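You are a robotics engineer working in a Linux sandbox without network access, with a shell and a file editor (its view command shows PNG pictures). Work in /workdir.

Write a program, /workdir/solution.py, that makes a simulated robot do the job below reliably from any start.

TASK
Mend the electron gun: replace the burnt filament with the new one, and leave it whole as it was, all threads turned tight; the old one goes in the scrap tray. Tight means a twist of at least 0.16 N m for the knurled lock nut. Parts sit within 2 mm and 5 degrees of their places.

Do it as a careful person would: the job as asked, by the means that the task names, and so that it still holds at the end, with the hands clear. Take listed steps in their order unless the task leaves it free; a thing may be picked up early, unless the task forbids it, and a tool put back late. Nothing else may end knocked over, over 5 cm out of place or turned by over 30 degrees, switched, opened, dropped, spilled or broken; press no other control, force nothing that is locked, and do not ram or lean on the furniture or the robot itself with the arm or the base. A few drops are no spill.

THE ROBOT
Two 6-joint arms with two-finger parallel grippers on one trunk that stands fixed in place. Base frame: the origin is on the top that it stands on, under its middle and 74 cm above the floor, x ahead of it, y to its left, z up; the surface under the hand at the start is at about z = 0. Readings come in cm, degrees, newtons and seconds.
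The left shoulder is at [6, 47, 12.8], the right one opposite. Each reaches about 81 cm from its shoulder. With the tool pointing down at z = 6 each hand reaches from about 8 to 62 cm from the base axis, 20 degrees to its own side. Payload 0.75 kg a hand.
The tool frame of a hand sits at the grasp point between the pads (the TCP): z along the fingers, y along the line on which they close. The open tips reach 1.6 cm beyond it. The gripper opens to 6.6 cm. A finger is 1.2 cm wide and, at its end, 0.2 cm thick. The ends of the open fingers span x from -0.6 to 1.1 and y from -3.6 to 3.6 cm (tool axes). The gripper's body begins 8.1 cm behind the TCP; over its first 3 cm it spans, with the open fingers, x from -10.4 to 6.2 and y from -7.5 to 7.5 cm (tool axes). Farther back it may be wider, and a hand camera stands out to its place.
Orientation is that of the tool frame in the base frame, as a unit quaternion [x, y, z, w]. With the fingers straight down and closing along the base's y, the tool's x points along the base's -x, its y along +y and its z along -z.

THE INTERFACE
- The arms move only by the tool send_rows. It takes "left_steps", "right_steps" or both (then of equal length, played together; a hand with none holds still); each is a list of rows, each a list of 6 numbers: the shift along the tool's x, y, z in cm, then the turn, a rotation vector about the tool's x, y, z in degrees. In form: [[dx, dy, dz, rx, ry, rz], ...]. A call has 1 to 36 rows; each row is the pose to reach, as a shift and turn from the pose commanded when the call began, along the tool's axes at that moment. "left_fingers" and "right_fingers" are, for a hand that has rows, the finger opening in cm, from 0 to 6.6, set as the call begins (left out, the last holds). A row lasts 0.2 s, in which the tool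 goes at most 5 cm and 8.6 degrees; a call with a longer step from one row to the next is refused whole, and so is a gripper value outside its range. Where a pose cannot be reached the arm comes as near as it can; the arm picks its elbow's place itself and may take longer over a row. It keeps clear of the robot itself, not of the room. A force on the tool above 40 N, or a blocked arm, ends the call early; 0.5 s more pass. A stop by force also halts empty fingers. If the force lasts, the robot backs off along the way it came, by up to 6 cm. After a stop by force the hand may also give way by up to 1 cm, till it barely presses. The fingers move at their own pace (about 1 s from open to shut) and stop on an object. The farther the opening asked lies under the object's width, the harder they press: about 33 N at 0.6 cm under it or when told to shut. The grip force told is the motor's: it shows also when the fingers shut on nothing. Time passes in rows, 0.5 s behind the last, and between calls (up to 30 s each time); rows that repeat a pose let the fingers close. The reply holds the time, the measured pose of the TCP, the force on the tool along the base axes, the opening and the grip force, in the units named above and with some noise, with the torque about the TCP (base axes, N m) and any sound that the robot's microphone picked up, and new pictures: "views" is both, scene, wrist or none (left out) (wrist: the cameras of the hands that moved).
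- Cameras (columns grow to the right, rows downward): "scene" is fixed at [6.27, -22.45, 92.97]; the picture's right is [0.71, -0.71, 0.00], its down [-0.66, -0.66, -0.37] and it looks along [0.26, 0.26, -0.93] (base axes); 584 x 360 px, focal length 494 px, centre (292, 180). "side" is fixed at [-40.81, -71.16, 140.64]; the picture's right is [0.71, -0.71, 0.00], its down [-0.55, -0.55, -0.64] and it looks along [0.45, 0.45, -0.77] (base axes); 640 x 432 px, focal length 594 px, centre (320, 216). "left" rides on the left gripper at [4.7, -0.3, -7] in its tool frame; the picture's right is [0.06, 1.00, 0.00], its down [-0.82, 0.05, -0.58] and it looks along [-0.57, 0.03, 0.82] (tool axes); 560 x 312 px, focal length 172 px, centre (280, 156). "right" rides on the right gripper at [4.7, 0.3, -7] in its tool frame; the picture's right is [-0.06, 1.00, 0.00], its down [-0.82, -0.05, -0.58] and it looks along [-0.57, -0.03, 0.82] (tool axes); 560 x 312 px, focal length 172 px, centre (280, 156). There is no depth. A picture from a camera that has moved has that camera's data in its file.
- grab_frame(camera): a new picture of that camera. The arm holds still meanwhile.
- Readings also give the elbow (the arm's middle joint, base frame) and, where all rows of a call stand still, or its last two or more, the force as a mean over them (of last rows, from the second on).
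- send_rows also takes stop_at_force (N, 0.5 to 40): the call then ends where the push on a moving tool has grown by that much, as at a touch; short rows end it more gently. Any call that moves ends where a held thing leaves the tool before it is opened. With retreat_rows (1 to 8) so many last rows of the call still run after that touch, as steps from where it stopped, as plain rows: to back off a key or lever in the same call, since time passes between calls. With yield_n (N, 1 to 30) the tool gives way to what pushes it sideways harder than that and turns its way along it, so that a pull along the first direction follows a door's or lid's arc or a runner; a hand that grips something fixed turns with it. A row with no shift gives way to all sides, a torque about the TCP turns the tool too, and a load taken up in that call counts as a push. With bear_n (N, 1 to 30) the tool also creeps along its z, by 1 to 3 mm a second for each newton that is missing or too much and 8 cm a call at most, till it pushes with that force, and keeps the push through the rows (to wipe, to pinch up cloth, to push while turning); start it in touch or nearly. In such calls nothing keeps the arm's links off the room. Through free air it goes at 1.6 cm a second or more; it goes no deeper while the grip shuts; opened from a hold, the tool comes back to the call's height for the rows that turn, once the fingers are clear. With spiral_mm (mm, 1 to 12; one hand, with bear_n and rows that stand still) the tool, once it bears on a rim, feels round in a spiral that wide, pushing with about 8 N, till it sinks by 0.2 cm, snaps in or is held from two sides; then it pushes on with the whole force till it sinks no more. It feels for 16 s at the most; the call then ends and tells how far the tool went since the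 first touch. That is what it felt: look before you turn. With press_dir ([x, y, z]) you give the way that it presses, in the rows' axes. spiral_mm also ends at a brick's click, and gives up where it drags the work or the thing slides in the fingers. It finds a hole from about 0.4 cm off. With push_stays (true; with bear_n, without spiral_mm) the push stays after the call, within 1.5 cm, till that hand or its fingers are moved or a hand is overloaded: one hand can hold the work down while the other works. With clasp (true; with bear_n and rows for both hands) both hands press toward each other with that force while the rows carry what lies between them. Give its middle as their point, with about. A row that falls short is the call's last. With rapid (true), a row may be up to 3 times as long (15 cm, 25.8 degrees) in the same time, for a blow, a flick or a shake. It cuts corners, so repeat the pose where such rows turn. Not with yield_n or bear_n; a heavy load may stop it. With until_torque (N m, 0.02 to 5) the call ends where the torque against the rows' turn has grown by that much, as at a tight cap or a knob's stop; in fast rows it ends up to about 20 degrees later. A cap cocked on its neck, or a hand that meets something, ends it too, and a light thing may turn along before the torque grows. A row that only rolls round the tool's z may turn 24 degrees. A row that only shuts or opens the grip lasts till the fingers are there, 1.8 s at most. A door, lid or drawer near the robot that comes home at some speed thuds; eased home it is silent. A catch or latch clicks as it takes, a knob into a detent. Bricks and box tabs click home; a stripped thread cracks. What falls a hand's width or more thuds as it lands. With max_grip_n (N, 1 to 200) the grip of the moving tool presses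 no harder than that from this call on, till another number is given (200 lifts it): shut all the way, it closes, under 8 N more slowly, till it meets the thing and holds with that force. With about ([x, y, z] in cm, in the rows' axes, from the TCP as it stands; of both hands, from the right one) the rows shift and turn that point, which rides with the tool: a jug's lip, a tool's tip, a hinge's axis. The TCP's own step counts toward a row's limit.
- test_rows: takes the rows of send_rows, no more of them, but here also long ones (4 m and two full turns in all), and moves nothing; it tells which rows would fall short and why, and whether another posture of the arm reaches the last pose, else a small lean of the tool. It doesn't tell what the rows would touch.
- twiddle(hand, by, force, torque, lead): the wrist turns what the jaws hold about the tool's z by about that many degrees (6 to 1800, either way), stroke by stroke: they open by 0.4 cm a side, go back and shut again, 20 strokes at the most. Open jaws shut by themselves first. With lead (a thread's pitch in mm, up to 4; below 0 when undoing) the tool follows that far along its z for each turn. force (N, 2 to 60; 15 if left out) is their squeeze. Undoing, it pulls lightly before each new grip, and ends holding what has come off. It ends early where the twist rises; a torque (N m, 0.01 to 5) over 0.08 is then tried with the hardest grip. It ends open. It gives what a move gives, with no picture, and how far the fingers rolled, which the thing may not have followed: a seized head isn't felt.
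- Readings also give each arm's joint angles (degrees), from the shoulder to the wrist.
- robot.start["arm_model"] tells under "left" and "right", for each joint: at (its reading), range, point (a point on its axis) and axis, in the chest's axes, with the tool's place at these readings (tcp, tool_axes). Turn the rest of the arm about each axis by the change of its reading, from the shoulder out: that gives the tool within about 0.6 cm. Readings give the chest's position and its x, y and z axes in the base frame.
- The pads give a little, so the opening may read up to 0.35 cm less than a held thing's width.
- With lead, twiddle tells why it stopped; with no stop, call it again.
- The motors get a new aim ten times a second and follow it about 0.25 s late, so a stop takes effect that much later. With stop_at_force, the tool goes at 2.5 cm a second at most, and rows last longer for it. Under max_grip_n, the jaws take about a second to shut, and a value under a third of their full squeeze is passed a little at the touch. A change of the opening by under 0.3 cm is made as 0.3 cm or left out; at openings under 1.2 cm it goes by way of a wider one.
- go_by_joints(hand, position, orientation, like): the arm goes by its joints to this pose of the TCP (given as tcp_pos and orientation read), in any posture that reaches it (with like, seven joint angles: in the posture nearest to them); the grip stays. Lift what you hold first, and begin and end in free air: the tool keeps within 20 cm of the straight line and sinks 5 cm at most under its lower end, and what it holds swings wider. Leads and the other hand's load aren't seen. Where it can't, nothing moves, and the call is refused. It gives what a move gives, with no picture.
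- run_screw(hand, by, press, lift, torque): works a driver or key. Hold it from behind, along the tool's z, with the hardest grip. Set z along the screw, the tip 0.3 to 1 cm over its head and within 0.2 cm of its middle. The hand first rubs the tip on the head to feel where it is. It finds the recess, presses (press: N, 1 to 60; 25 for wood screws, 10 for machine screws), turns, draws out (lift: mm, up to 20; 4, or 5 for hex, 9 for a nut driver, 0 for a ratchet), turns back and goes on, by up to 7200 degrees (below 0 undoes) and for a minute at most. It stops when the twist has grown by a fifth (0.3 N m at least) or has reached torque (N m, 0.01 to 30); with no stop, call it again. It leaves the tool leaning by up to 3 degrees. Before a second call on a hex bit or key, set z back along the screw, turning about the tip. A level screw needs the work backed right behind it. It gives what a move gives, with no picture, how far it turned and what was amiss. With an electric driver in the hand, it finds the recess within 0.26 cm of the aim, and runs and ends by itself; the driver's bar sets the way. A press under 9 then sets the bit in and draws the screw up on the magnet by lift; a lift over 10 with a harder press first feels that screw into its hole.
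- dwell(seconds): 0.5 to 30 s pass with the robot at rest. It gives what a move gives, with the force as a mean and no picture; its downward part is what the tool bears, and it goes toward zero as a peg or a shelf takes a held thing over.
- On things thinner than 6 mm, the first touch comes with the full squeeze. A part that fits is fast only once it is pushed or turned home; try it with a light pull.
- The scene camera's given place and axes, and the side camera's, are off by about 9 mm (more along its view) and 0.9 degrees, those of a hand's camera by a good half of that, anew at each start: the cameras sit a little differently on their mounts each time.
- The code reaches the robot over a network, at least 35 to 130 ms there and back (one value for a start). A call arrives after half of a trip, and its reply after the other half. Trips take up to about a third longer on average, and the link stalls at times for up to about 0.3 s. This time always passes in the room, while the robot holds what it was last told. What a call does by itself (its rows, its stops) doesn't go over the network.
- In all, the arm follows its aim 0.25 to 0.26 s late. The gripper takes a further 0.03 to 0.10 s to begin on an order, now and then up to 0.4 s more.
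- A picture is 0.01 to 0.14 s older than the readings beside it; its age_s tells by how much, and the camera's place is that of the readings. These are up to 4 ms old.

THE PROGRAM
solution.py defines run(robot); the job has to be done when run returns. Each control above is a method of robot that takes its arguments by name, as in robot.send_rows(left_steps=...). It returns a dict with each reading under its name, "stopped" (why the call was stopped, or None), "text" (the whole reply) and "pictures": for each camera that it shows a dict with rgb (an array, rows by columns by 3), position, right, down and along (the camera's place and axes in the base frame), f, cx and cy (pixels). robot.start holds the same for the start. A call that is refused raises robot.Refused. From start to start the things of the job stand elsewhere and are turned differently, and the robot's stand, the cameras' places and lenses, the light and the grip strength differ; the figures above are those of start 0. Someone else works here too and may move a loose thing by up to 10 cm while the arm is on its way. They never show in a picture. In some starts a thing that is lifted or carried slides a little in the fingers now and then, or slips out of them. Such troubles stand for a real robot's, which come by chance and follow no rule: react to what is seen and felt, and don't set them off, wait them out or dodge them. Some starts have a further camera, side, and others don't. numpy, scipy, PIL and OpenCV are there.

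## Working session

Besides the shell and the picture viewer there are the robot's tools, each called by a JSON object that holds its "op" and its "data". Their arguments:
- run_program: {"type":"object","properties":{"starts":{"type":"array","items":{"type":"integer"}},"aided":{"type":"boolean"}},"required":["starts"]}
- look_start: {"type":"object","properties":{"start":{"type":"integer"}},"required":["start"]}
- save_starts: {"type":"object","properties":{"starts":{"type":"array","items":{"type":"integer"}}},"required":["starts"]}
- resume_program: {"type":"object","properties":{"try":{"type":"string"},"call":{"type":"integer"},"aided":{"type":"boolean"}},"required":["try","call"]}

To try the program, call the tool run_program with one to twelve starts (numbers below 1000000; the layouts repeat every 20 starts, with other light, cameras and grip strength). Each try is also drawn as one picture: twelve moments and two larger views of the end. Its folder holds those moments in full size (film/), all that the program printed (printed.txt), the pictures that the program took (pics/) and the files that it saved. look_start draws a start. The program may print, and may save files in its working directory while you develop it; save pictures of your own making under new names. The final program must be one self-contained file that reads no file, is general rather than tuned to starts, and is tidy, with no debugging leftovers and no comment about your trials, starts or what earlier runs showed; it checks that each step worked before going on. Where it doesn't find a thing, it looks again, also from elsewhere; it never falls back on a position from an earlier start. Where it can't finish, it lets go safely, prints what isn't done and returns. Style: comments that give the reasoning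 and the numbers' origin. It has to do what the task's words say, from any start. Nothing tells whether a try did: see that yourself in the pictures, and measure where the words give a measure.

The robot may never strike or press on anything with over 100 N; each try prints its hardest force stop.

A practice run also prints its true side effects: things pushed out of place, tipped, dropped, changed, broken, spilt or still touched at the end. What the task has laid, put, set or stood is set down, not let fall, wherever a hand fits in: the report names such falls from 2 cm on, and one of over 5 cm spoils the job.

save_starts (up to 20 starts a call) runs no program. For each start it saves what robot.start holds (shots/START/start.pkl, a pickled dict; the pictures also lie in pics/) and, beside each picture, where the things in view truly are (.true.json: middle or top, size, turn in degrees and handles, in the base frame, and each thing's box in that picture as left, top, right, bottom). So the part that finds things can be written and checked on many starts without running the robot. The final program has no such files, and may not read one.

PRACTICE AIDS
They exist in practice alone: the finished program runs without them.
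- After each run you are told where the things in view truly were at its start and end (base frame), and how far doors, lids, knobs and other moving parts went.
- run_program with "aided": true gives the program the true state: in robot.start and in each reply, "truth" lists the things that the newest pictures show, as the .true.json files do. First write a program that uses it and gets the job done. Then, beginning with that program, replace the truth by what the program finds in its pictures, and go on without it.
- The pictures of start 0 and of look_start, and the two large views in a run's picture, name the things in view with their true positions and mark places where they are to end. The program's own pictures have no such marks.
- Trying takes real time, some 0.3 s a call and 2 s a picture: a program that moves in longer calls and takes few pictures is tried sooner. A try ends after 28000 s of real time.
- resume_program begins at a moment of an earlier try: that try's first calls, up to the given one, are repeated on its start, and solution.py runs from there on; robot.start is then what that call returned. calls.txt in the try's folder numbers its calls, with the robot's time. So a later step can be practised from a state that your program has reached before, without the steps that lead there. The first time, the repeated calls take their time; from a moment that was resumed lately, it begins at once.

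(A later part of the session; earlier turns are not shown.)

View /tmp/m.png

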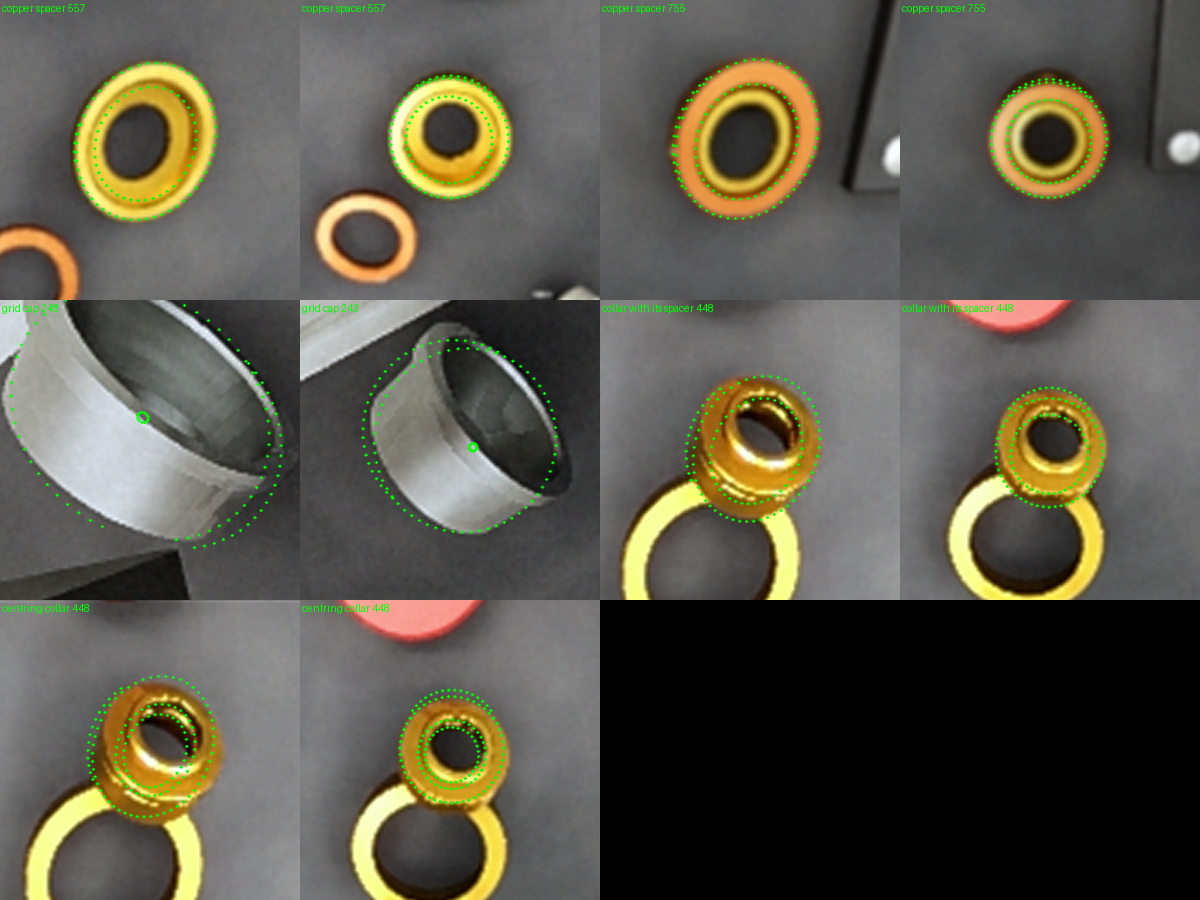

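```bash
cd /workdir; grep -n "def likeliest" -A8 dev/g_room.py; grep -n "def mistaken" -A12 dev/g_room.py; grep -n "def identify" -A22 dev/g_room.py
```

```text
210:def likeliest(part, views, fits, floor):
211-    """Of the fits that are well supported, in colour and not sunk into the floor, the one with most evidence."""
212-    fits = [fit for fit in fits
213-            if fit.support > 0.45 and part.span(fit)[0] > floor - 0.35 and has_colour(part, views, fit)]
214-    return max(fits, key=lambda fit: fit.evidence, default=None)
215-
216-
217-def has_colour(part, views, fit):
218-    """Glare can wash a colour out, so a very good fit will do instead; only the two filaments are shaped alike."""
199:def mistaken(part, views, fit):
200-    """After a fall, the collar and its spacer may lie together or alone; whichever fits best is there."""
201-    for rival in RINGS if part in RINGS else ():
202-        starts = [rival.resting(part.middle(fit)[:2], part.span(fit)[0], R) for R in (fit.R, np.eye(3), DOWN)]
203-        for start in starts[:3 if rival is COLLAR else 2] if rival is not part else ():
204-            other = rival.fit(views, rival.slide(views[-1], start, 1.0), [0.5, 0.5, 0.1, 3, 3, 0, 0.3])
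205-            if other.evidence > fit.evidence and other.support > fit.support and has_colour(rival, views, other):
206-                return True
207-    return False
208-
209-
210-def likeliest(part, views, fits, floor):
211-    """Of the fits that are well supported, in colour and not sunk into the floor, the one with most evidence."""
104:    def identify(self, part, views, xy):
105-        """The pose of a part that lies at xy, or up to 4 cm from there; None if the pictures don't show it."""
106-        near = [spot for view in views[::-1] for spot in self.sightings(view, part) if np.linalg.norm(spot - xy) < 4]
107-        spots = [xy] + [spot for spot in near if np.linalg.norm(spot - xy) > 1][:1]
108-        floor = min(self.floors(spots[-1]))
109-        fits = [locate(part, views, spot, self.floors(spot), 1.5) for spot in spots]
110-        self.log = [(round(f.tilt), round(float(f.support), 2), round(f.evidence)) for f in fits] + [len(near)]  #D
111-        if near and part is not PAIR and (part in self.fallen or not likeliest(part, views, fits, floor)):
112-            fits += tumbled(part, views, near[0], self.floors(near[0]), 1.5)
113-        fit = likeliest(part, views, fits, floor)
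114-        self.fits = fits  #D
115-        if fit is None or part in self.fallen and mistaken(part, views, fit):
116-            return None
117-        if part.foot and FALLEN + 7 < fit.tilt < 60:
118-            # A filament cannot rest so; but it does rest the other way up, on its rim and its wire, at 132 degrees.
119-            return Fit(fit.place(UP * part.face), fit.R @ turn([180, 0, 0]), fit.swell, fit.support)
120-        return fit
121-
122-
123-def things(view):
124-    """A mask of all that is brighter or more coloured than the mat."""
125-    high, low = view.smooth.max(2), view.smooth.min(2)
126-    return (colour_mask(view, "bright") | (high - low > 0.25 * high + 12)).astype(np.uint8)
```

```bash
cd /workdir; ls; ls dev; wc -l dev/*.py; cat dev/mk.sh
```

```text
dev
pics
runs
shots
solution.py
start0
a_head.py
b_arm.py
build.sh
c_view.py
d_shape.py
e_parts.py
f_calib.py
g_room.py
h_job.py
holdcheck.py
k_run.py
log.py
mk.sh
mont.py
old
replay.py
t_drop.txt
t_drop2.txt
tags.py
trace.py
x_dev.py
y_dbg.py
    58 dev/a_head.py
   279 dev/b_arm.py
   140 dev/c_view.py
   172 dev/d_shape.py
    62 dev/e_parts.py
   118 dev/f_calib.py
   229 dev/g_room.py
   811 dev/h_job.py
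    26 dev/holdcheck.py
    21 dev/k_run.py
    20 dev/log.py
    27 dev/mont.py
    30 dev/replay.py
     7 dev/tags.py
    13 dev/trace.py
    50 dev/x_dev.py
    58 dev/y_dbg.py
  2121 total
#!/bin/bash
# dev build of the real program (with logging); mk.sh final strips the debugging lines
cd /workdir
if [ "$1" = final ]; then cat dev/[a-k]_*.py | grep -v '#D$' > solution.py; else cat dev/[a-k]_*.py dev/log.py dev/y_dbg.py $1 > solution.py; fi
python3 -m py_compile solution.py && rm -rf __pycache__
```

```bash
cd /workdir; cat dev/a_head.py dev/b_arm.py
```

```text
import itertools

import cv2
import numpy as np
from scipy import ndimage
from scipy.optimize import least_squares
from scipy.spatial.transform import Rotation

UP = np.array([0.0, 0.0, 1.0])
DOWN = np.diag([-1.0, 1.0, -1.0])   # tool axes with the fingers down, closing along y
TIP = 1.6                           # the fingertips reach this far beyond the TCP
OPEN = 6.6                          # the widest opening


class Trouble(Exception):
    """A step did not work."""


class Dropped(Trouble):
    """The held part left the fingers."""


def turn(rotvec):
    """Rotation matrix of a rotation vector in degrees."""
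    return cv2.Rodrigues(np.radians(np.asarray(rotvec, float)))[0]


def angles(matrix):
    """Rotation vector, in degrees, of a rotation matrix."""
    return Rotation.from_matrix(matrix).as_rotvec(degrees=True)


def upright(yaw, pitch=0.0):
    """Tool axes with the hand camera looking towards `yaw`, and the fingers down or raised that way by `pitch`."""
    return turn(UP * yaw) @ DOWN @ turn([0, -pitch, 0])


def heading(R):
    """The yaw of tool axes, as `upright` takes it."""
    return np.degrees(np.arctan2(-R[0, 1], R[1, 1]))


def pitched(R):
    """Whether the fingers are well off the vertical."""
    return R[2, 2] > -0.96


def unit(v):
    return v / np.linalg.norm(v, axis=-1, keepdims=True)


def wrap(angle, period=360.0):
    return (angle + period / 2) % period - period / 2


def at(xy, z):
    return np.array([xy[0], xy[1], z], float)


# ------------------------------------------------------------------ the arms

class Arm:
    """One arm, steered in joint space so that friction and offsets can be made up for."""

    JOINTS = [0, 1, 3, 4, 5, 6]     # the third of the seven readings is a dummy
    # A joint trails its aim by this many degrees while it slides (friction over stiffness).
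    SLACK = np.array([0.23, 0.58, 0.42, 0.15, 0.12, 0.25])
    # The joints' travel in an approach: well over their slack, and nearly straight down.
    STROKE = np.array([0.8, 1.2, 1.4, 0.8, -2.6, 1.2])

    def __init__(self, robot, side):
        self.robot, self.side = robot, side
        self.sign = 1 if side == "right" else -1
        model = robot.start["arm_model"][side]
        chest = at((0, 0), robot.start["chest position"][2])
        self.zero = np.array(model["at"])[self.JOINTS]
        self.limits = np.array(model["range"])[self.JOINTS]
        self.axes = unit(np.array(model["axis"])[self.JOINTS])
        self.points = np.array(model["point"])[self.JOINTS] + chest
        self.home = np.array(model["tcp"]) + chest, Rotation.from_matrix(np.array(model["tool_axes"]).T).as_matrix()
        self.leftward = -np.sign(self.axes[5] @ self.home[1][:, 2])     # the last joint's sense, from above
        self.gripped = 0.0                      # the opening at which the fingers took what they hold
        self.offset = np.zeros(6)               # true joint angle minus its reading
        self.base = np.zeros(3)                 # how far the shoulder is from where it is told
        self.take(robot.start)
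        self.aim = self.q.copy()                # the commanded pose, as joint angles
        self.bias = np.zeros(6)                 # aim minus angle at which a joint feels no pull
        self.trim = np.zeros(6)                 # what the last approaches fell short by
        picture = robot.start["pictures"][side]
        p, R = self.home
        self.mount = R.T @ (picture["position"] - p), R.T @ camera_axes(picture)
        self.mount_error = np.zeros(6)          # the camera's shift and turn, in tool axes

    def fk(self, q, jacobian=False):
        R, t, lines = np.eye(3), self.base, []
        for axis, point, angle in zip(self.axes, self.points, q - self.zero):
            lines.append((R @ axis, R @ point + t))
            step = turn(axis * angle)
            t = t + R @ (point - step @ point)
            R = R @ step
        p = R @ self.home[0] + t
        if not jacobian:
            return p, R @ self.home[1]
        axes, points = np.array(lines).transpose(1, 0, 2)
        return p, R @ self.home[1], np.vstack([np.radians(np.cross(axes, p - points)).T, axes.T])

    def ik(self, p, R, q):
        """Joint angles near q that give the pose, or None."""
        q = np.array(q, float)
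        for _ in range(40):
            here, axes, J = self.fk(q, True)
            miss = np.r_[p - here, angles(R @ axes.T)]
            if np.abs(miss).max() < 1e-3:
                return q
            step = np.linalg.solve(J.T @ J + 1e-6 * np.eye(6), J.T @ miss)
            q += step / max(1.0, np.abs(step).max() / 15)
        return None

    def take(self, reply):
        """Keep a reply's readings. The TCP is told more finely than the joints, so it sets q."""
        self.reply = reply
        q = np.array(reply[self.side + "_joint angles"])[self.JOINTS]
        p, R, J = self.fk(q, True)
        self.q = q + np.linalg.solve(J[:3].T @ J[:3] + 0.1 * np.eye(6),
                                     J[:3].T @ (self.base + reply[self.side + "_tcp_pos"] - p))
        self.force = np.array(reply.get(self.side + "_mean force", reply[self.side + "_force"]))
        self.torque = np.array(reply[self.side + "_ft_torque"])
        self.width = reply[self.side + "_width"]

    @property
    def pose(self):
        """Where the tool truly is."""
        return self.fk(self.q + self.offset)

    @property
    def wound(self):
        """How far the wrist is turned to the left, as seen from above."""
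        return self.leftward * self.q[5]

    def solve(self, p, R, seed=None):
        """Joint readings at which the tool truly has this pose, or None if out of reach."""
        q = self.ik(p, R, (self.q if seed is None else seed) + self.offset)
        if q is None:
            return None
        q = q - self.offset
        q[5] = wrap(q[5])
        # Below 22 degrees the elbow is nearly stretched and the rows start to fall short.
        if q[2] < 22 or (q < self.limits[:, 0] + 3).any() or (q > self.limits[:, 1] - 3).any():
            return None
        return q

    def reachable(self, p, R):
        """The place p, drawn in towards the shoulder as far as is needed to reach it at ease."""
        inward = unit(at(self.points[1] - p, 0))
        for by in np.arange(0, 10, 0.5):
            q = self.solve(p + by * inward, R)
            if q is not None and q[2] > 27:
                return p + by * inward
        return p

    def send(self, aims, fingers=None, **options):
        """Play commanded joint angles as rows. False if a stop that the options ask for ended them."""
        for first in range(0, len(aims), 36):
            p0, R0 = self.fk(self.aim)
            batch = aims[first:first + 36]
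            rows = [np.r_[R0.T @ (p - p0), angles(R0.T @ R)].tolist() for p, R in map(self.fk, batch)]
            call = {self.side + "_steps": rows, **options}
            if fingers is not None and first == 0:
                call[self.side + "_fingers"], self.gripped = float(min(fingers, OPEN)), 0.0
            try:
                self.take(self.robot.send_rows(**call))
            except self.robot.Refused as refusal:
                raise Trouble(f"a move of the {self.side} arm was refused: {refusal}") from None
            self.aim = np.array(batch[-1])
            why = self.reply["stopped"] or ("out of reach" if "out of reach" in self.reply["text"] else "")
            if why:
                # After a stop the robot takes the measured pose as the commanded one.
                self.aim, self.bias, self.trim = self.q.copy(), np.zeros(6), np.zeros(6)
            if "left the tool" in why or self.width < self.gripped - 0.6:
                self.gripped = 0.0
                raise Dropped(f"the part left the {self.side} hand")
            if why and not options:
                raise Trouble(f"the {self.side} arm was stopped: {why}")
            if why:
                return False
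        return True

    def track(self, path, fingers=None):
        """Lead the joints along a path: each aim runs ahead by the slack of the way it moves."""
        start, lead, aims = self.q, self.aim - self.q, []
        way = np.zeros(6)
        for k, q in enumerate(path):
            ahead = path[min(k + 2, len(path) - 1)] - (path[k - 1] if k else start)
            way = np.where(np.abs(ahead) > 0.05, np.sign(ahead), way)
            new = self.bias + way * self.SLACK
            if k == 0 and np.abs(new - lead).max() > 0.5:
                aims.append(start + lead + 0.8 * (new - lead))      # take up the slack first
            aims.append(q + new)
        self.send(aims + aims[-1:], fingers)
        slid = np.abs(path[-1] - path[max(0, len(path) - 5)]) > 0.4
        self.bias += slid * 0.5 * np.clip(path[-1] - self.q, -0.5, 0.5)

    def line(self, p, R, step=2.5, level=lambda point: -np.inf):
        """Joint path of a straight move that eases out, which makes its end repeatable.

        `level` gives the least height at each place on the way.
        """
        goal, (p0, R0) = self.solve(p, R), self.pose
        if goal is None:
            raise Trouble(f"the {self.side} arm cannot reach {np.round(p, 1)}")
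        # The roll is counted on the last joint, so that it goes the way that has room.
        roll = goal[5] - self.q[5]
        unrolled = self.fk(np.r_[goal[:5], self.q[5]] + self.offset)[1]
        swing = angles(unrolled @ R0.T)
        length = max(np.linalg.norm(p - p0) / step, (np.linalg.norm(swing) + abs(roll)) / 7)
        speeds = [0.5] + [1.0] * int(np.ceil(length - 2)) + [0.75, 0.5, 0.25, 0.08]
        path, q = [], self.q
        for share in np.cumsum(speeds) / np.sum(speeds):
            point = p0 + share * (p - p0)
            q = self.ik(at(point, max(point[2], level(point))), turn(swing * share) @ R0, q + self.offset)
            if q is None or q[2] < 16:
                raise Trouble(f"the {self.side} arm cannot go straight to {np.round(p, 1)}")
            q = q - self.offset
            path.append(q + [0, 0, 0, 0, 0, share * roll])
        return path

    def move(self, p, R=None, fingers=None, **way):
        self.track(self.line(np.asarray(p, float), self.pose[1] if R is None else R, **way), fingers)

    def sinking(self):
        """The turn of the shoulder alone that sinks the tool by 1 cm (and tips it by about a degree)."""
        return -np.eye(6)[1] / self.fk(self.q, True)[2][2, 1]

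    def approach(self, p, R, above=0.0, within=0.04, tries=8):
        """Come to rest where the shoulder alone can sink the tool by `above` cm onto a pose.

        Small steps make the joints stick and slip by a millimetre, but the same eased stroke,
        in which every joint slides, ends alike to 0.3 mm. It starts about 2 cm higher, and is
        repeated with the miss taken off until that is small enough.
        """
        goal = self.solve(p, R)
        if goal is None:
            raise Trouble(f"the {self.side} arm cannot reach {np.round(p, 1)}")
        start = goal - above * self.sinking()
        slack = self.SLACK * np.sign(self.STROKE)
        for attempt in range(tries):
            back = self.line(*self.fk(start - self.STROKE + self.offset))
            aims = [q + self.bias - slack * min(1, (k + 1) / 2) for k, q in enumerate(back)]
            aims += [start - self.STROKE * s ** 2 + self.bias + slack + self.trim
                     for s in np.r_[np.linspace(1, 0, 10), 0]]
            self.send(aims)
            if self.presses():
                raise Trouble(f"something is in the way of the {self.side} hand")
            self.trim += (0.8 if attempt == 0 else 0.5) * np.clip(start - self.q, -0.7, 0.7)
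            miss = self.landing(p[2]) - p
            if np.linalg.norm(miss) < within and abs(self.q[1] - start[1]) < 0.3:
                break
        self.tries = attempt + 1  #D
        return miss

    def presses(self):
        """Whether the tool bears on something. On the way down, friction alone reads up to 5 N."""
        return self.force[2] > 11

    def landing(self, z):
        """Where the shoulder alone would bring the TCP at the height z."""
        return self.fk(self.q + self.offset + self.sinking() * (self.pose[0][2] - z))[0]

    def roll(self, by, step, **options):
        """Turn the last joint alone, to the left as seen from above."""
        shares = np.linspace(0, 1, int(np.ceil(abs(by) / step)) + 1)[1:]
        return self.send([self.aim + np.eye(6)[5] * self.leftward * by * s for s in shares], **options)

    def shift(self, by, step=0.25):
        """Go on by a short way with the lead of the joints kept as it is."""
        p, R = self.fk(self.aim + self.offset)
        count = int(np.ceil(np.linalg.norm(by) / step)) + 1
        shares = 1 - np.linspace(1, 0, count + 1)[1:] ** 1.5
        self.send([self.ik(p + s * np.asarray(by), R, self.aim + self.offset) - self.offset for s in shares])

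    def lower(self, z, step=0.15):
        """Sink till the TCP is at z or something bears it. True if it is borne.

        Only the shoulder moves; friction holds the other joints, so the tool doesn't jitter
        sideways. In free air it sticks and slips. It is borne once it lags 3 mm (6 N) more than
        it did before any slip.
        """
        start, down, sent, lag, free = self.pose[0][2], self.sinking(), 0.0, 0.0, []
        aim = np.where(down != 0, self.aim, self.q + self.bias)
        self.send([aim] * 2)
        self.log = []  #D
        while self.pose[0][2] > z + 0.03:
            height, sent = self.pose[0][2], sent + step
            self.send([aim + down * (sent - step * share) for share in (0.4, 0, 0)])
            if height - self.pose[0][2] > 0.1:
                free.append(lag)
            lag = sent - (start - self.pose[0][2])
            self.log.append((self.pose[0][2], lag, self.force[2]))  #D
            if lag > 0.3 + min(max(free) if len(free) > 1 else 0.25, 0.35):
                return True
        return False

    def tug(self):
        """Pull upward, lightly. True if the held thing comes along.

        A free tool lags up to 4 mm behind its aim; at 6 mm it pulls with some 15 N.
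        """
        (p, R), start, aim = self.pose, self.q, self.aim
        way = self.ik(p + UP, R, start + self.offset) - self.offset - start
        lead = self.bias + np.sign(way) * self.SLACK * (np.abs(way) > 0.2)
        self.log = []  #D
        for by in np.arange(0.3, 1.0, 0.15):
            self.send([start + lead + way * (by - less) for less in (0.15, 0.05, 0, 0)])
            rise = self.pose[0][2] - p[2]
            self.log += [rise, self.force[2]]  #D
            if rise > 0.3 or by - rise > 0.55:
                break
        if rise < 0.2:
            self.send([aim] * 2)
        return rise >= 0.2

    def relax(self):
        """Take the lead off all joints, so that the hand neither pushes nor pulls."""
        self.send([self.q + self.bias] * 2)

    def fingers(self, opening):
        self.send([self.aim] * 2, fingers=opening)

    def shut(self, least, most):
        """Shut the fingers. True if they hold something of such a width; the pads give by up to 0.35 cm."""
        self.fingers(0)
        self.gripped = self.width if least - 0.4 < self.width < most + 0.25 else 0.0
        return self.gripped > 0

    def look(self):
        return HandView(self.robot.grab_frame(camera=self.side)["pictures"][self.side], self)
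```

```bash
cd /workdir; cat dev/c_view.py dev/d_shape.py dev/e_parts.py
```

```text
# ------------------------------------------------------------------ pictures

def camera_axes(picture):
    return Rotation.from_matrix(np.array([picture[k] for k in ("right", "down", "along")]).T).as_matrix()


def behind(solids, points, eye):
    """Which points the cylinders (radius, from, to) about the z axis hide from the eye."""
    way, hidden = eye - points, np.zeros(len(points), bool)
    nearest = -(points[:, :2] * way[:, :2]).sum(1) / np.maximum((way[:, :2] ** 2).sum(1), 1e-9)
    for radius, low, high in solids:
        ends = np.sort((np.array([low, high]) - points[:, 2:]) / way[:, 2:], axis=1)
        start = np.maximum(ends[:, 0], 0.01)
        passing = points + np.clip(nearest, start, ends[:, 1])[:, None] * way
        hidden |= (ends[:, 1] > start) & (np.linalg.norm(passing[:, :2], axis=1) < radius + 0.01)
    return hidden


class View:
    """A picture with the place and axes of its camera."""

    def __init__(self, picture):
        rgb = np.asarray(picture["rgb"], np.float32)[..., :3]
        # Most of the dull middle tones are the grey mat, so their median tells the colour cast.
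        middle = rgb[(np.abs(rgb.mean(2) - 90) < 58) & (rgb.max(2) < 1.8 * rgb.min(2))][::7]
        self.rgb = rgb / np.median(middle / middle.mean(1, keepdims=True), axis=0)
        self.smooth = cv2.GaussianBlur(self.rgb, (0, 0), 0.5)
        self.f = picture["f"]
        self.centre = np.array([picture["cx"], picture["cy"]]) - 0.5    # pixels count from their middles
        self.place, self.axes = np.array(picture["position"], float), camera_axes(picture)
        self.blocks = []        # (pose, solids) of what is known to stand in the way

    def project(self, points):
        local = (np.asarray(points) - self.place) @ self.axes
        return local[..., :2] / np.maximum(local[..., 2:], 1e-3) * self.f + self.centre

    def ray(self, pixels):
        flat = (np.asarray(pixels, float) - self.centre) / self.f
        return unit(np.concatenate([flat, np.ones(flat.shape[:-1] + (1,))], -1) @ self.axes.T)

    def on_level(self, pixels, z):
        """Where the pixels' rays meet the height z."""
        rays = self.ray(pixels)
        return self.place + rays * (z - self.place[2]) / np.minimum(rays[..., 2:], -1e-3)

    def scale(self, point):
        """Pixels to the centimetre at a point."""
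        return self.f / ((np.asarray(point) - self.place) @ self.axes[:, 2])

    def inside(self, pixels, margin=0):
        height, width = self.rgb.shape[:2]
        return ((pixels >= margin) & (pixels <= np.array([width, height]) - 1 - margin)).all(-1)

    def sample(self, pixels, image=None):
        """The picture's values between its pixels; `pixels` is a table of (column, row)."""
        return cv2.remap(self.smooth if image is None else image, np.asarray(pixels, np.float32), None,
                         cv2.INTER_LINEAR, borderMode=cv2.BORDER_REPLICATE)

    def silhouette(self, points):
        """A mask of the pixels that a body with these corners covers."""
        mask, pixels = np.zeros(self.rgb.shape[:2], np.uint8), self.project(points)
        if self.inside(pixels).any():
            cv2.fillConvexPoly(mask, cv2.convexHull(np.clip(pixels, -1e4, 1e4).round().astype(np.int32)), 1)
        return mask

    def shows(self, points):
        shows = self.inside(self.project(points), 3) & ((points - self.place) @ self.axes[:, 2] > 1)
        for pose, solids in self.blocks:
            shows &= ~behind(solids, (points - pose.p) @ pose.R, (self.place - pose.p) @ pose.R)
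        return shows


class HandView(View):
    """A hand camera's picture; its place follows the arm's calibration."""

    def __init__(self, picture, arm):
        super().__init__(picture)
        self.arm = arm
        # The picture tells the hand's turn most finely. Its place is the TCP's reading, as for moves.
        self.q = arm.ik(arm.fk(arm.q)[0], self.axes @ arm.mount[1].T, arm.q)
        self.width = arm.width
        self.update()

    def update(self):
        arm = self.arm
        self.tcp, self.tool = arm.fk(self.q + arm.offset)
        self.place = self.tcp + self.tool @ (arm.mount[0] + arm.mount_error[:3])
        self.axes = self.tool @ turn(arm.mount_error[3:]) @ arm.mount[1]

    def shows(self, points):
        """Also leaves out what lies behind the fingers, judged where a ray passes their tips."""
        eye, local = (self.place - self.tcp) @ self.tool, (points - self.tcp) @ self.tool
        share = np.minimum(1, (TIP + 0.2 - eye[2]) / np.maximum(local[..., 2:] - eye[2], 1e-3))
        x, y, _ = np.moveaxis(eye + share * (local - eye), -1, 0)
        y = np.abs(y) - self.width / 2
        return super().shows(points) & ((y < -0.08) | (x > 0.9 + 0.15 * y))


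def patches(mask, least=4):
    """The pixels (column, row) of each connected patch of a mask."""
    labels, _ = ndimage.label(mask)
    for k, box in enumerate(ndimage.find_objects(labels)):
        rows, columns = np.nonzero(labels[box] == k + 1)
        if len(rows) >= least:
            yield np.c_[columns + box[1].start, rows + box[0].start]


def colour_mask(view, name):
    """The pixels of a colour. The ratios leave room for the cameras' casts."""
    r, g, b = view.smooth.transpose(2, 0, 1)
    mat, glare = np.percentile(view.smooth.mean(2), 45), (r > 225) & (r > 1.2 * b)
    return {"red": (r > 60) & (r > 1.55 * g) & (r > 1.5 * b) & (g < 1.35 * b + 10),
            "copper": (r > 90) & (r > 1.15 * g) & (g > 1.12 * b) & (r > 1.45 * b) | glare,
            "brass": (r > 70) & (g > 0.6 * r) & (g < 1.15 * r) & (b < 0.68 * g),
            "brown": (r > 1.1 * mat) & (r > 1.1 * b) & (r < 1.5 * b) & (r > g) & (g > b),
            "bright": (np.minimum(r, b) > min(1.45 * mat + 25, 190))}[name]


def bright_spots(view):
    """Middles and areas of the small bright patches that have an even, dark ground all round."""
    grey = view.rgb.min(2).astype(np.float32)
    ground = cv2.morphologyEx(cv2.GaussianBlur(grey, (0, 0), 1), cv2.MORPH_OPEN, np.ones((27, 27)))
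    found = []
    for pixels in patches(grey > 1.35 * ground + 30, 10):
        low, high = pixels.min(0) - 4, pixels.max(0) + 5
        if len(pixels) > 600 or not view.inside(np.array([low, high])).all():
            continue
        window = grey[low[1]:high[1], low[0]:high[0]]
        core = np.zeros(window.shape, bool)
        core[tuple((pixels - low).T[::-1])] = True
        near = ndimage.binary_dilation(core, iterations=2)
        ring = window[ndimage.binary_dilation(near) & ~near]
        dark, bright = np.median(ring), np.median(window[core])
        if np.abs(np.percentile(ring, [4, 96]) - dark).max() > 0.3 * (bright - dark):
            continue
        share = np.clip((window - dark) / (bright - dark) / 0.6 - 0.2, 0, 1) * near
        found.append([*(low + ndimage.center_of_mass(share)[::-1]), share.sum()])
    return np.array(found).reshape(-1, 3)



# ------------------------------------------------------------------ fitting turned parts to pictures

def circle(count):
    angle = (np.arange(count) + 0.5) * 2 * np.pi / count
    return np.c_[np.cos(angle), np.sin(angle), np.zeros(count)]


class Fit:
    """A part's pose: the middle of its underside and its axes, and how well the pictures agree.

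    The swell is the number of pixels by which glare makes the part seem larger. The support is the
    share of its outline that lies on edges; the evidence also counts how long that outline is.
    """

    def __init__(self, p, R=np.eye(3), swell=0.0, support=0.0):
        self.p, self.R, self.swell, self.support = np.array(p, float), R, swell, support
        self.evidence = 0.0

    @property
    def tilt(self):
        return np.degrees(np.arccos(np.clip(self.R[2, 2], -1, 1)))

    @property
    def yaw(self):
        return np.degrees(np.arctan2(self.R[1, 0], self.R[0, 0]))

    def place(self, points):
        return self.p + np.asarray(points) @ self.R.T

    def moved(self, change, frame=np.eye(3)):
        return Fit(self.p + frame @ change[:3], turn(frame @ change[3:6]) @ self.R, self.swell + change[6])

    def within(self, p, R):
        """This pose as seen from the frame (p, R)."""
        return Fit((self.p - p) @ R, R.T @ self.R, self.swell, self.support)

    def carried(self, p, R):
        """This pose, given in the frame (p, R), as seen from the base."""
        return Fit(p + R @ self.p, R @ self.R, self.swell, self.support)


def best(fits):
    return max(fits, key=lambda fit: fit.support)


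class Shape:
    """What shows of a turned part.

    solids: the cylinders (radius, from, to) that hide things.
    rims: its edges (radius, height) or (radius, height, x); a hole has a radius below zero.
    wires: dark strokes (from, to) that stand out against the first solid's top.
    """

    def __init__(self, solids, rims, wires=()):
        self.solids = solids
        points, along = [], []
        for radius, height, *x in rims:
            ring = circle(int(26 * abs(radius)) + 10)
            points.append(abs(radius) * ring + [sum(x), 0, height])
            along.append(np.sign(radius) * np.cross(UP, ring))
        count = sum(map(len, points))
        for start, end in np.array(wires, float):
            points.append(np.linspace(start, end, 11)[1:-1])
            along.append(np.tile(unit(end - start), (9, 1)))
        self.points, self.along = np.vstack(points), np.vstack(along)
        self.wire = np.arange(len(self.points)) >= count

    def edges(self, eye, flanks):
        """The edges that the part itself leaves in view: their points, their directions and which are rims."""
        points, rim = self.points, ~self.wire
        along = self.along * np.sign(eye[2] - points[:, 2:])
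        for (radius, low, high), side in itertools.product(self.solids if flanks else (), (1, -1)):
            angle = np.arctan2(eye[1], eye[0]) + side * np.arccos(radius / max(np.linalg.norm(eye[:2]), radius))
            heights = np.arange(low + 0.1, high, 0.2)[:, None] * UP
            points = np.vstack([points, at((radius + 0.015) * np.array([np.cos(angle), np.sin(angle)]), 0) + heights])
            along, rim = np.vstack([along, 0 * heights + side * UP]), np.r_[rim, [True] * len(heights)]
        radius, _, top = self.solids[0]
        ground = points + (top - points[:, 2:]) / (eye[2] - points[:, 2:]) * (eye - points)
        backed = (np.linalg.norm(ground[:, :2], axis=1) < radius - 0.15) & (eye[2] > top)
        shown = ~behind(self.solids, points, eye) & (rim | backed)
        return points[shown], along[shown], rim[shown]

    def outline(self, view, fit):
        """The points that show, their pixels, the outward normals of their edges and which are rims.

        The straight flanks count only for a part that lies on its side.
        """
        points, along, rim = self.edges((view.place - fit.p) @ fit.R, abs(fit.tilt - 90) < 40)
        shown = view.shows(fit.place(points))
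        pixels = view.project(fit.place(points[shown]))
        along = view.project(fit.place((points + 0.01 * along)[shown])) - pixels
        return points[shown], pixels, unit(along[:, ::-1] * [-1, 1] + 1e-9), rim[shown]

    def fit(self, views, start, spread, frame=np.eye(3), guess=None, reaches=(4, 3, 2, 1.5, 1.5)):
        """Draw the outline onto the nearest edges in the pictures, beginning at `guess`.

        `spread` tells how far the pose may be from `start` along and about the axes of `frame`,
        and how much it may swell.
        """
        spread, change = np.maximum(spread, 1e-3), np.zeros(7)
        if guess is not None:
            change[:6] = np.r_[(guess.p - start.p) @ frame, angles(guess.R @ start.R.T) @ frame]
        for reach in reaches:
            fit, found = start.moved(change, frame), []
            nudged = [start.moved(change + 0.01 * step, frame) for step in np.eye(7)[:6]]
            for view in views:
                points, pixels, normals, rim = self.outline(view, fit)
                if len(points) < 8:
                    continue
                slopes = [((view.project(n.place(points)) - pixels) * normals).sum(1) / 0.01 for n in nudged]
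                miss, sure = find_edges(view, pixels + fit.swell * normals * rim[:, None], normals, reach, rim)
                found.append(np.c_[np.array(slopes).T, rim, miss, sure])
            if not found:
                return fit
            found = np.vstack(found)
            rows, miss, sure, step = found[:, :7], found[:, 7], found[:, 8], np.zeros(7)
            for _ in range(4):
                # Neighbouring points err alike, so each counts as if it were off by 0.6 pixels.
                weighted = rows.T * sure / (1 + ((miss - rows @ step) / (0.3 * reach)) ** 2) ** 2 / 0.6 ** 2
                step = np.linalg.solve(weighted @ rows + np.diag(spread ** -2.0),
                                       weighted @ miss - change / spread ** 2)
            change += step
            hits, rim = (np.abs(miss - rows @ step) < 0.6) * sure, rows[:, 6]
        fit = start.moved(change, frame)
        # Glare can wash out the thin wires, so a wire that is not seen tells little.
        fit.support, fit.evidence = np.average(hits, weights=0.5 + 0.5 * rim), np.sum(hits - 0.1 - 0.3 * rim)
        return fit

    def slide(self, view, start, reach):
        """The pose within `reach` cm, at the same height, whose rims lie best on edges."""
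        points, pixels, normals, rim = self.outline(view, start)
        if rim.sum() < 8:
            return start
        middle = start.place(points).mean(0)
        count = int(reach * view.scale(middle) / 1.2) + 1
        shifts = 1.2 * (np.indices((2 * count + 1,) * 2).reshape(2, -1).T[:, None] - count)
        outer, inner = (view.sample(shifts + pixels[rim] + side * normals[rim]) for side in (1, -1))
        slope = np.linalg.norm(outer - inner, axis=2)
        score = (slope / (slope + 40)).mean(1)
        way = view.on_level(view.project(middle) + shifts[np.argmax(score), 0], middle[2]) - middle
        return Fit(start.p + way, start.R, start.swell, score.max())

    def spin(self, views, start):
        """Turn the pose about its axis till the wires lie on the darkest strokes."""
        spins = np.arange(-90, 90, 3)
        shifts = 0.7 * (np.indices((5, 5)).reshape(2, -1).T[:, None] - 2)
        score = np.zeros(len(spins))
        for view in views:
            dark = cv2.morphologyEx(view.smooth.mean(2), cv2.MORPH_BLACKHAT, np.ones((5, 5)))
            for k, spin in enumerate(spins):
                _, pixels, _, rim = self.outline(view, Fit(start.p, start.R @ turn(UP * spin)))
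                if not rim.all():
                    score[k] += np.sqrt(view.sample(shifts + pixels[~rim], dark)).sum(1).max()
        return Fit(start.p, start.R @ turn(UP * spins[np.argmax(score)]), start.swell)


def find_edges(view, pixels, normals, reach, rim):
    """How far along each normal the nearest edge (or dark stroke, if not `rim`) lies, and how sure it is."""
    steps = np.arange(-np.ceil(reach * 4) - 8, np.ceil(reach * 4) + 9) / 4
    profile = view.sample(pixels[:, None] + steps[:, None] * normals[:, None])
    grey = profile.mean(2)
    response = np.where(rim[:, None], np.linalg.norm(profile[:, 9:-5] - profile[:, 5:-9], axis=2),
                        2 * (np.minimum(grey[:, :-14], grey[:, 14:]) - grey[:, 7:-7]))
    steps, inner = steps[8:-8], response[:, 1:-1]
    peaks = inner * ((inner >= response[:, :-2]) & (inner >= response[:, 2:]))
    chosen = np.argmax(peaks / (1 + (steps / reach) ** 2), axis=1)
    height = peaks[np.arange(len(chosen)), chosen]
    # The middle of a peak's upper part is steadier than its very top.
    share = (np.maximum(inner - 0.6 * height[:, None], 0) + 1e-9) * (np.abs(steps - steps[chosen, None]) < 1.1)
    return (share * steps).sum(1) / share.sum(1), np.clip((height - 4) / 10, 0, 1)

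# ------------------------------------------------------------------ the parts of the gun

class Part(Shape):
    """A loose part. Heights are those of its underside, in cm.

    width: across the wall that the fingers take; waist: the height of that wall's middle;
    grip: the TCP's height over the underside; seat: where it sits on the gun;
    mouth: where it first meets what guides it there; foot: how far its pins reach below it.
    """

    def __init__(self, name, colour, width, grip, seat, mouth, solids, rims, wires=(), foot=0.0, waist=None):
        super().__init__(solids, rims, wires)
        self.plain = Shape(solids, rims)
        self.name, self.colour, self.width, self.grip = name, colour, width, grip
        self.seat, self.mouth, self.foot = seat, mouth, foot
        self.radius, _, self.face = solids[0]
        self.waist = waist or self.face / 2
        self.height = self.points[:, 2].max()
        self.hull = np.vstack([self.points, [PIN_X, 0, -foot], [-PIN_X, 0, -foot]])

    def middle(self, fit):
        return fit.place(UP * self.waist)

    def span(self, fit):
        """The heights of its lowest and its highest point."""
        z = fit.place(self.hull)[:, 2]
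        return z.min(), z.max()

    def resting(self, xy, floor, R):
        """The pose with these axes in which it touches a floor, with its middle over xy."""
        return Fit(at(xy - self.waist * R[:2, 2], floor - (self.hull @ R[2]).min()), R)

    def grip_point(self, fit, R=DOWN):
        """Where the TCP goes to take the part. If it has toppled, the fingertips pass its middle by 5 mm."""
        return self.middle(fit) - R[:, 2] * (self.grip - self.waist if fit.tilt < TOPPLED else TIP - 0.5)


POST_TOP = 7.22
PIN, PIN_X = 0.8, 0.5       # the filament's pins: their length and their distance from its axis
FALLEN = np.degrees(np.arctan2(PIN, 1.21))     # its tilt when it lies on both pins and its rim
TOPPLED = 45                # beyond this tilt a part counts as lying on its side or on its head
WIRES = [((x, 0, 0.8), (x, 0, 1.4)) for x in (PIN_X, -PIN_X)] + [((x, 0, 1.4), (0, 0, 2.17)) for x in (PIN_X, -PIN_X)]
DISC = dict(width=2.6, grip=1.75, seat=POST_TOP, mouth=POST_TOP + PIN, solids=[(1.29, 0, 0.8)],
            rims=[(1.29, 0.8), (1.29, 0)], wires=WIRES, foot=PIN)

DUST_CAP = Part("dust cap", "red", 4.7, 1.9, 8.22, 9.4, [(2.36, 0, 1.97)], [(2.36, 1.97), (2.36, 0.03), (-2.04, 0)])
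NUT = Part("lock nut", "brass", 5.4, 1.9, 6.42, 8.0, [(2.7, 0, 1.77)],
           [(2.7, 1.77), (-2.03, 1.77), (2.7, 0.05), (-2.36, 0)])
GRID_CAP = Part("grid cap", "bright", 4.0, 2.4, POST_TOP, 8.95, [(2.0, 0, 2.03), (2.22, 0, 0.42)],
                [(2.0, 2.03), (2.22, 0.42), (-0.08, 2.43), (2.18, 0), (-1.8, 0)], waist=1.3)
COLLAR = Part("centring collar", "brass", 3.4, 1.9, POST_TOP, 8.05, [(1.68, 0, 1.17), (1.08, 1.17, 1.5)],
              [(1.68, 1.17), (1.08, 1.5), (-0.86, 1.5), (1.68, 0), (-1.42, 0)])
SPACER = Part("copper spacer", "copper", 3.4, 1.7, 8.42, 8.75, [(1.68, 0, 0.52)],
              [(1.68, 0.52), (-1.22, 0.52), (1.68, 0), (-1.22, 0)])
# The spacer rides on the collar and is as wide, so the fingers take both at once.
PAIR = Part("collar with its spacer", "copper", 3.4, 1.9, POST_TOP, 8.05, [(1.68, 0, 1.68)],
            [(1.68, 1.68), (-1.22, 1.68), (1.68, 0)])
RINGS = (PAIR, COLLAR, SPACER)
OLD = Part("burnt filament", "brown", **DISC)
NEW = Part("new filament", "bright", **DISC)
POST = Shape([(2.17, -2, 0)], [(2.17, 0), (-0.235, 0, PIN_X), (-0.235, 0, -PIN_X)])
```

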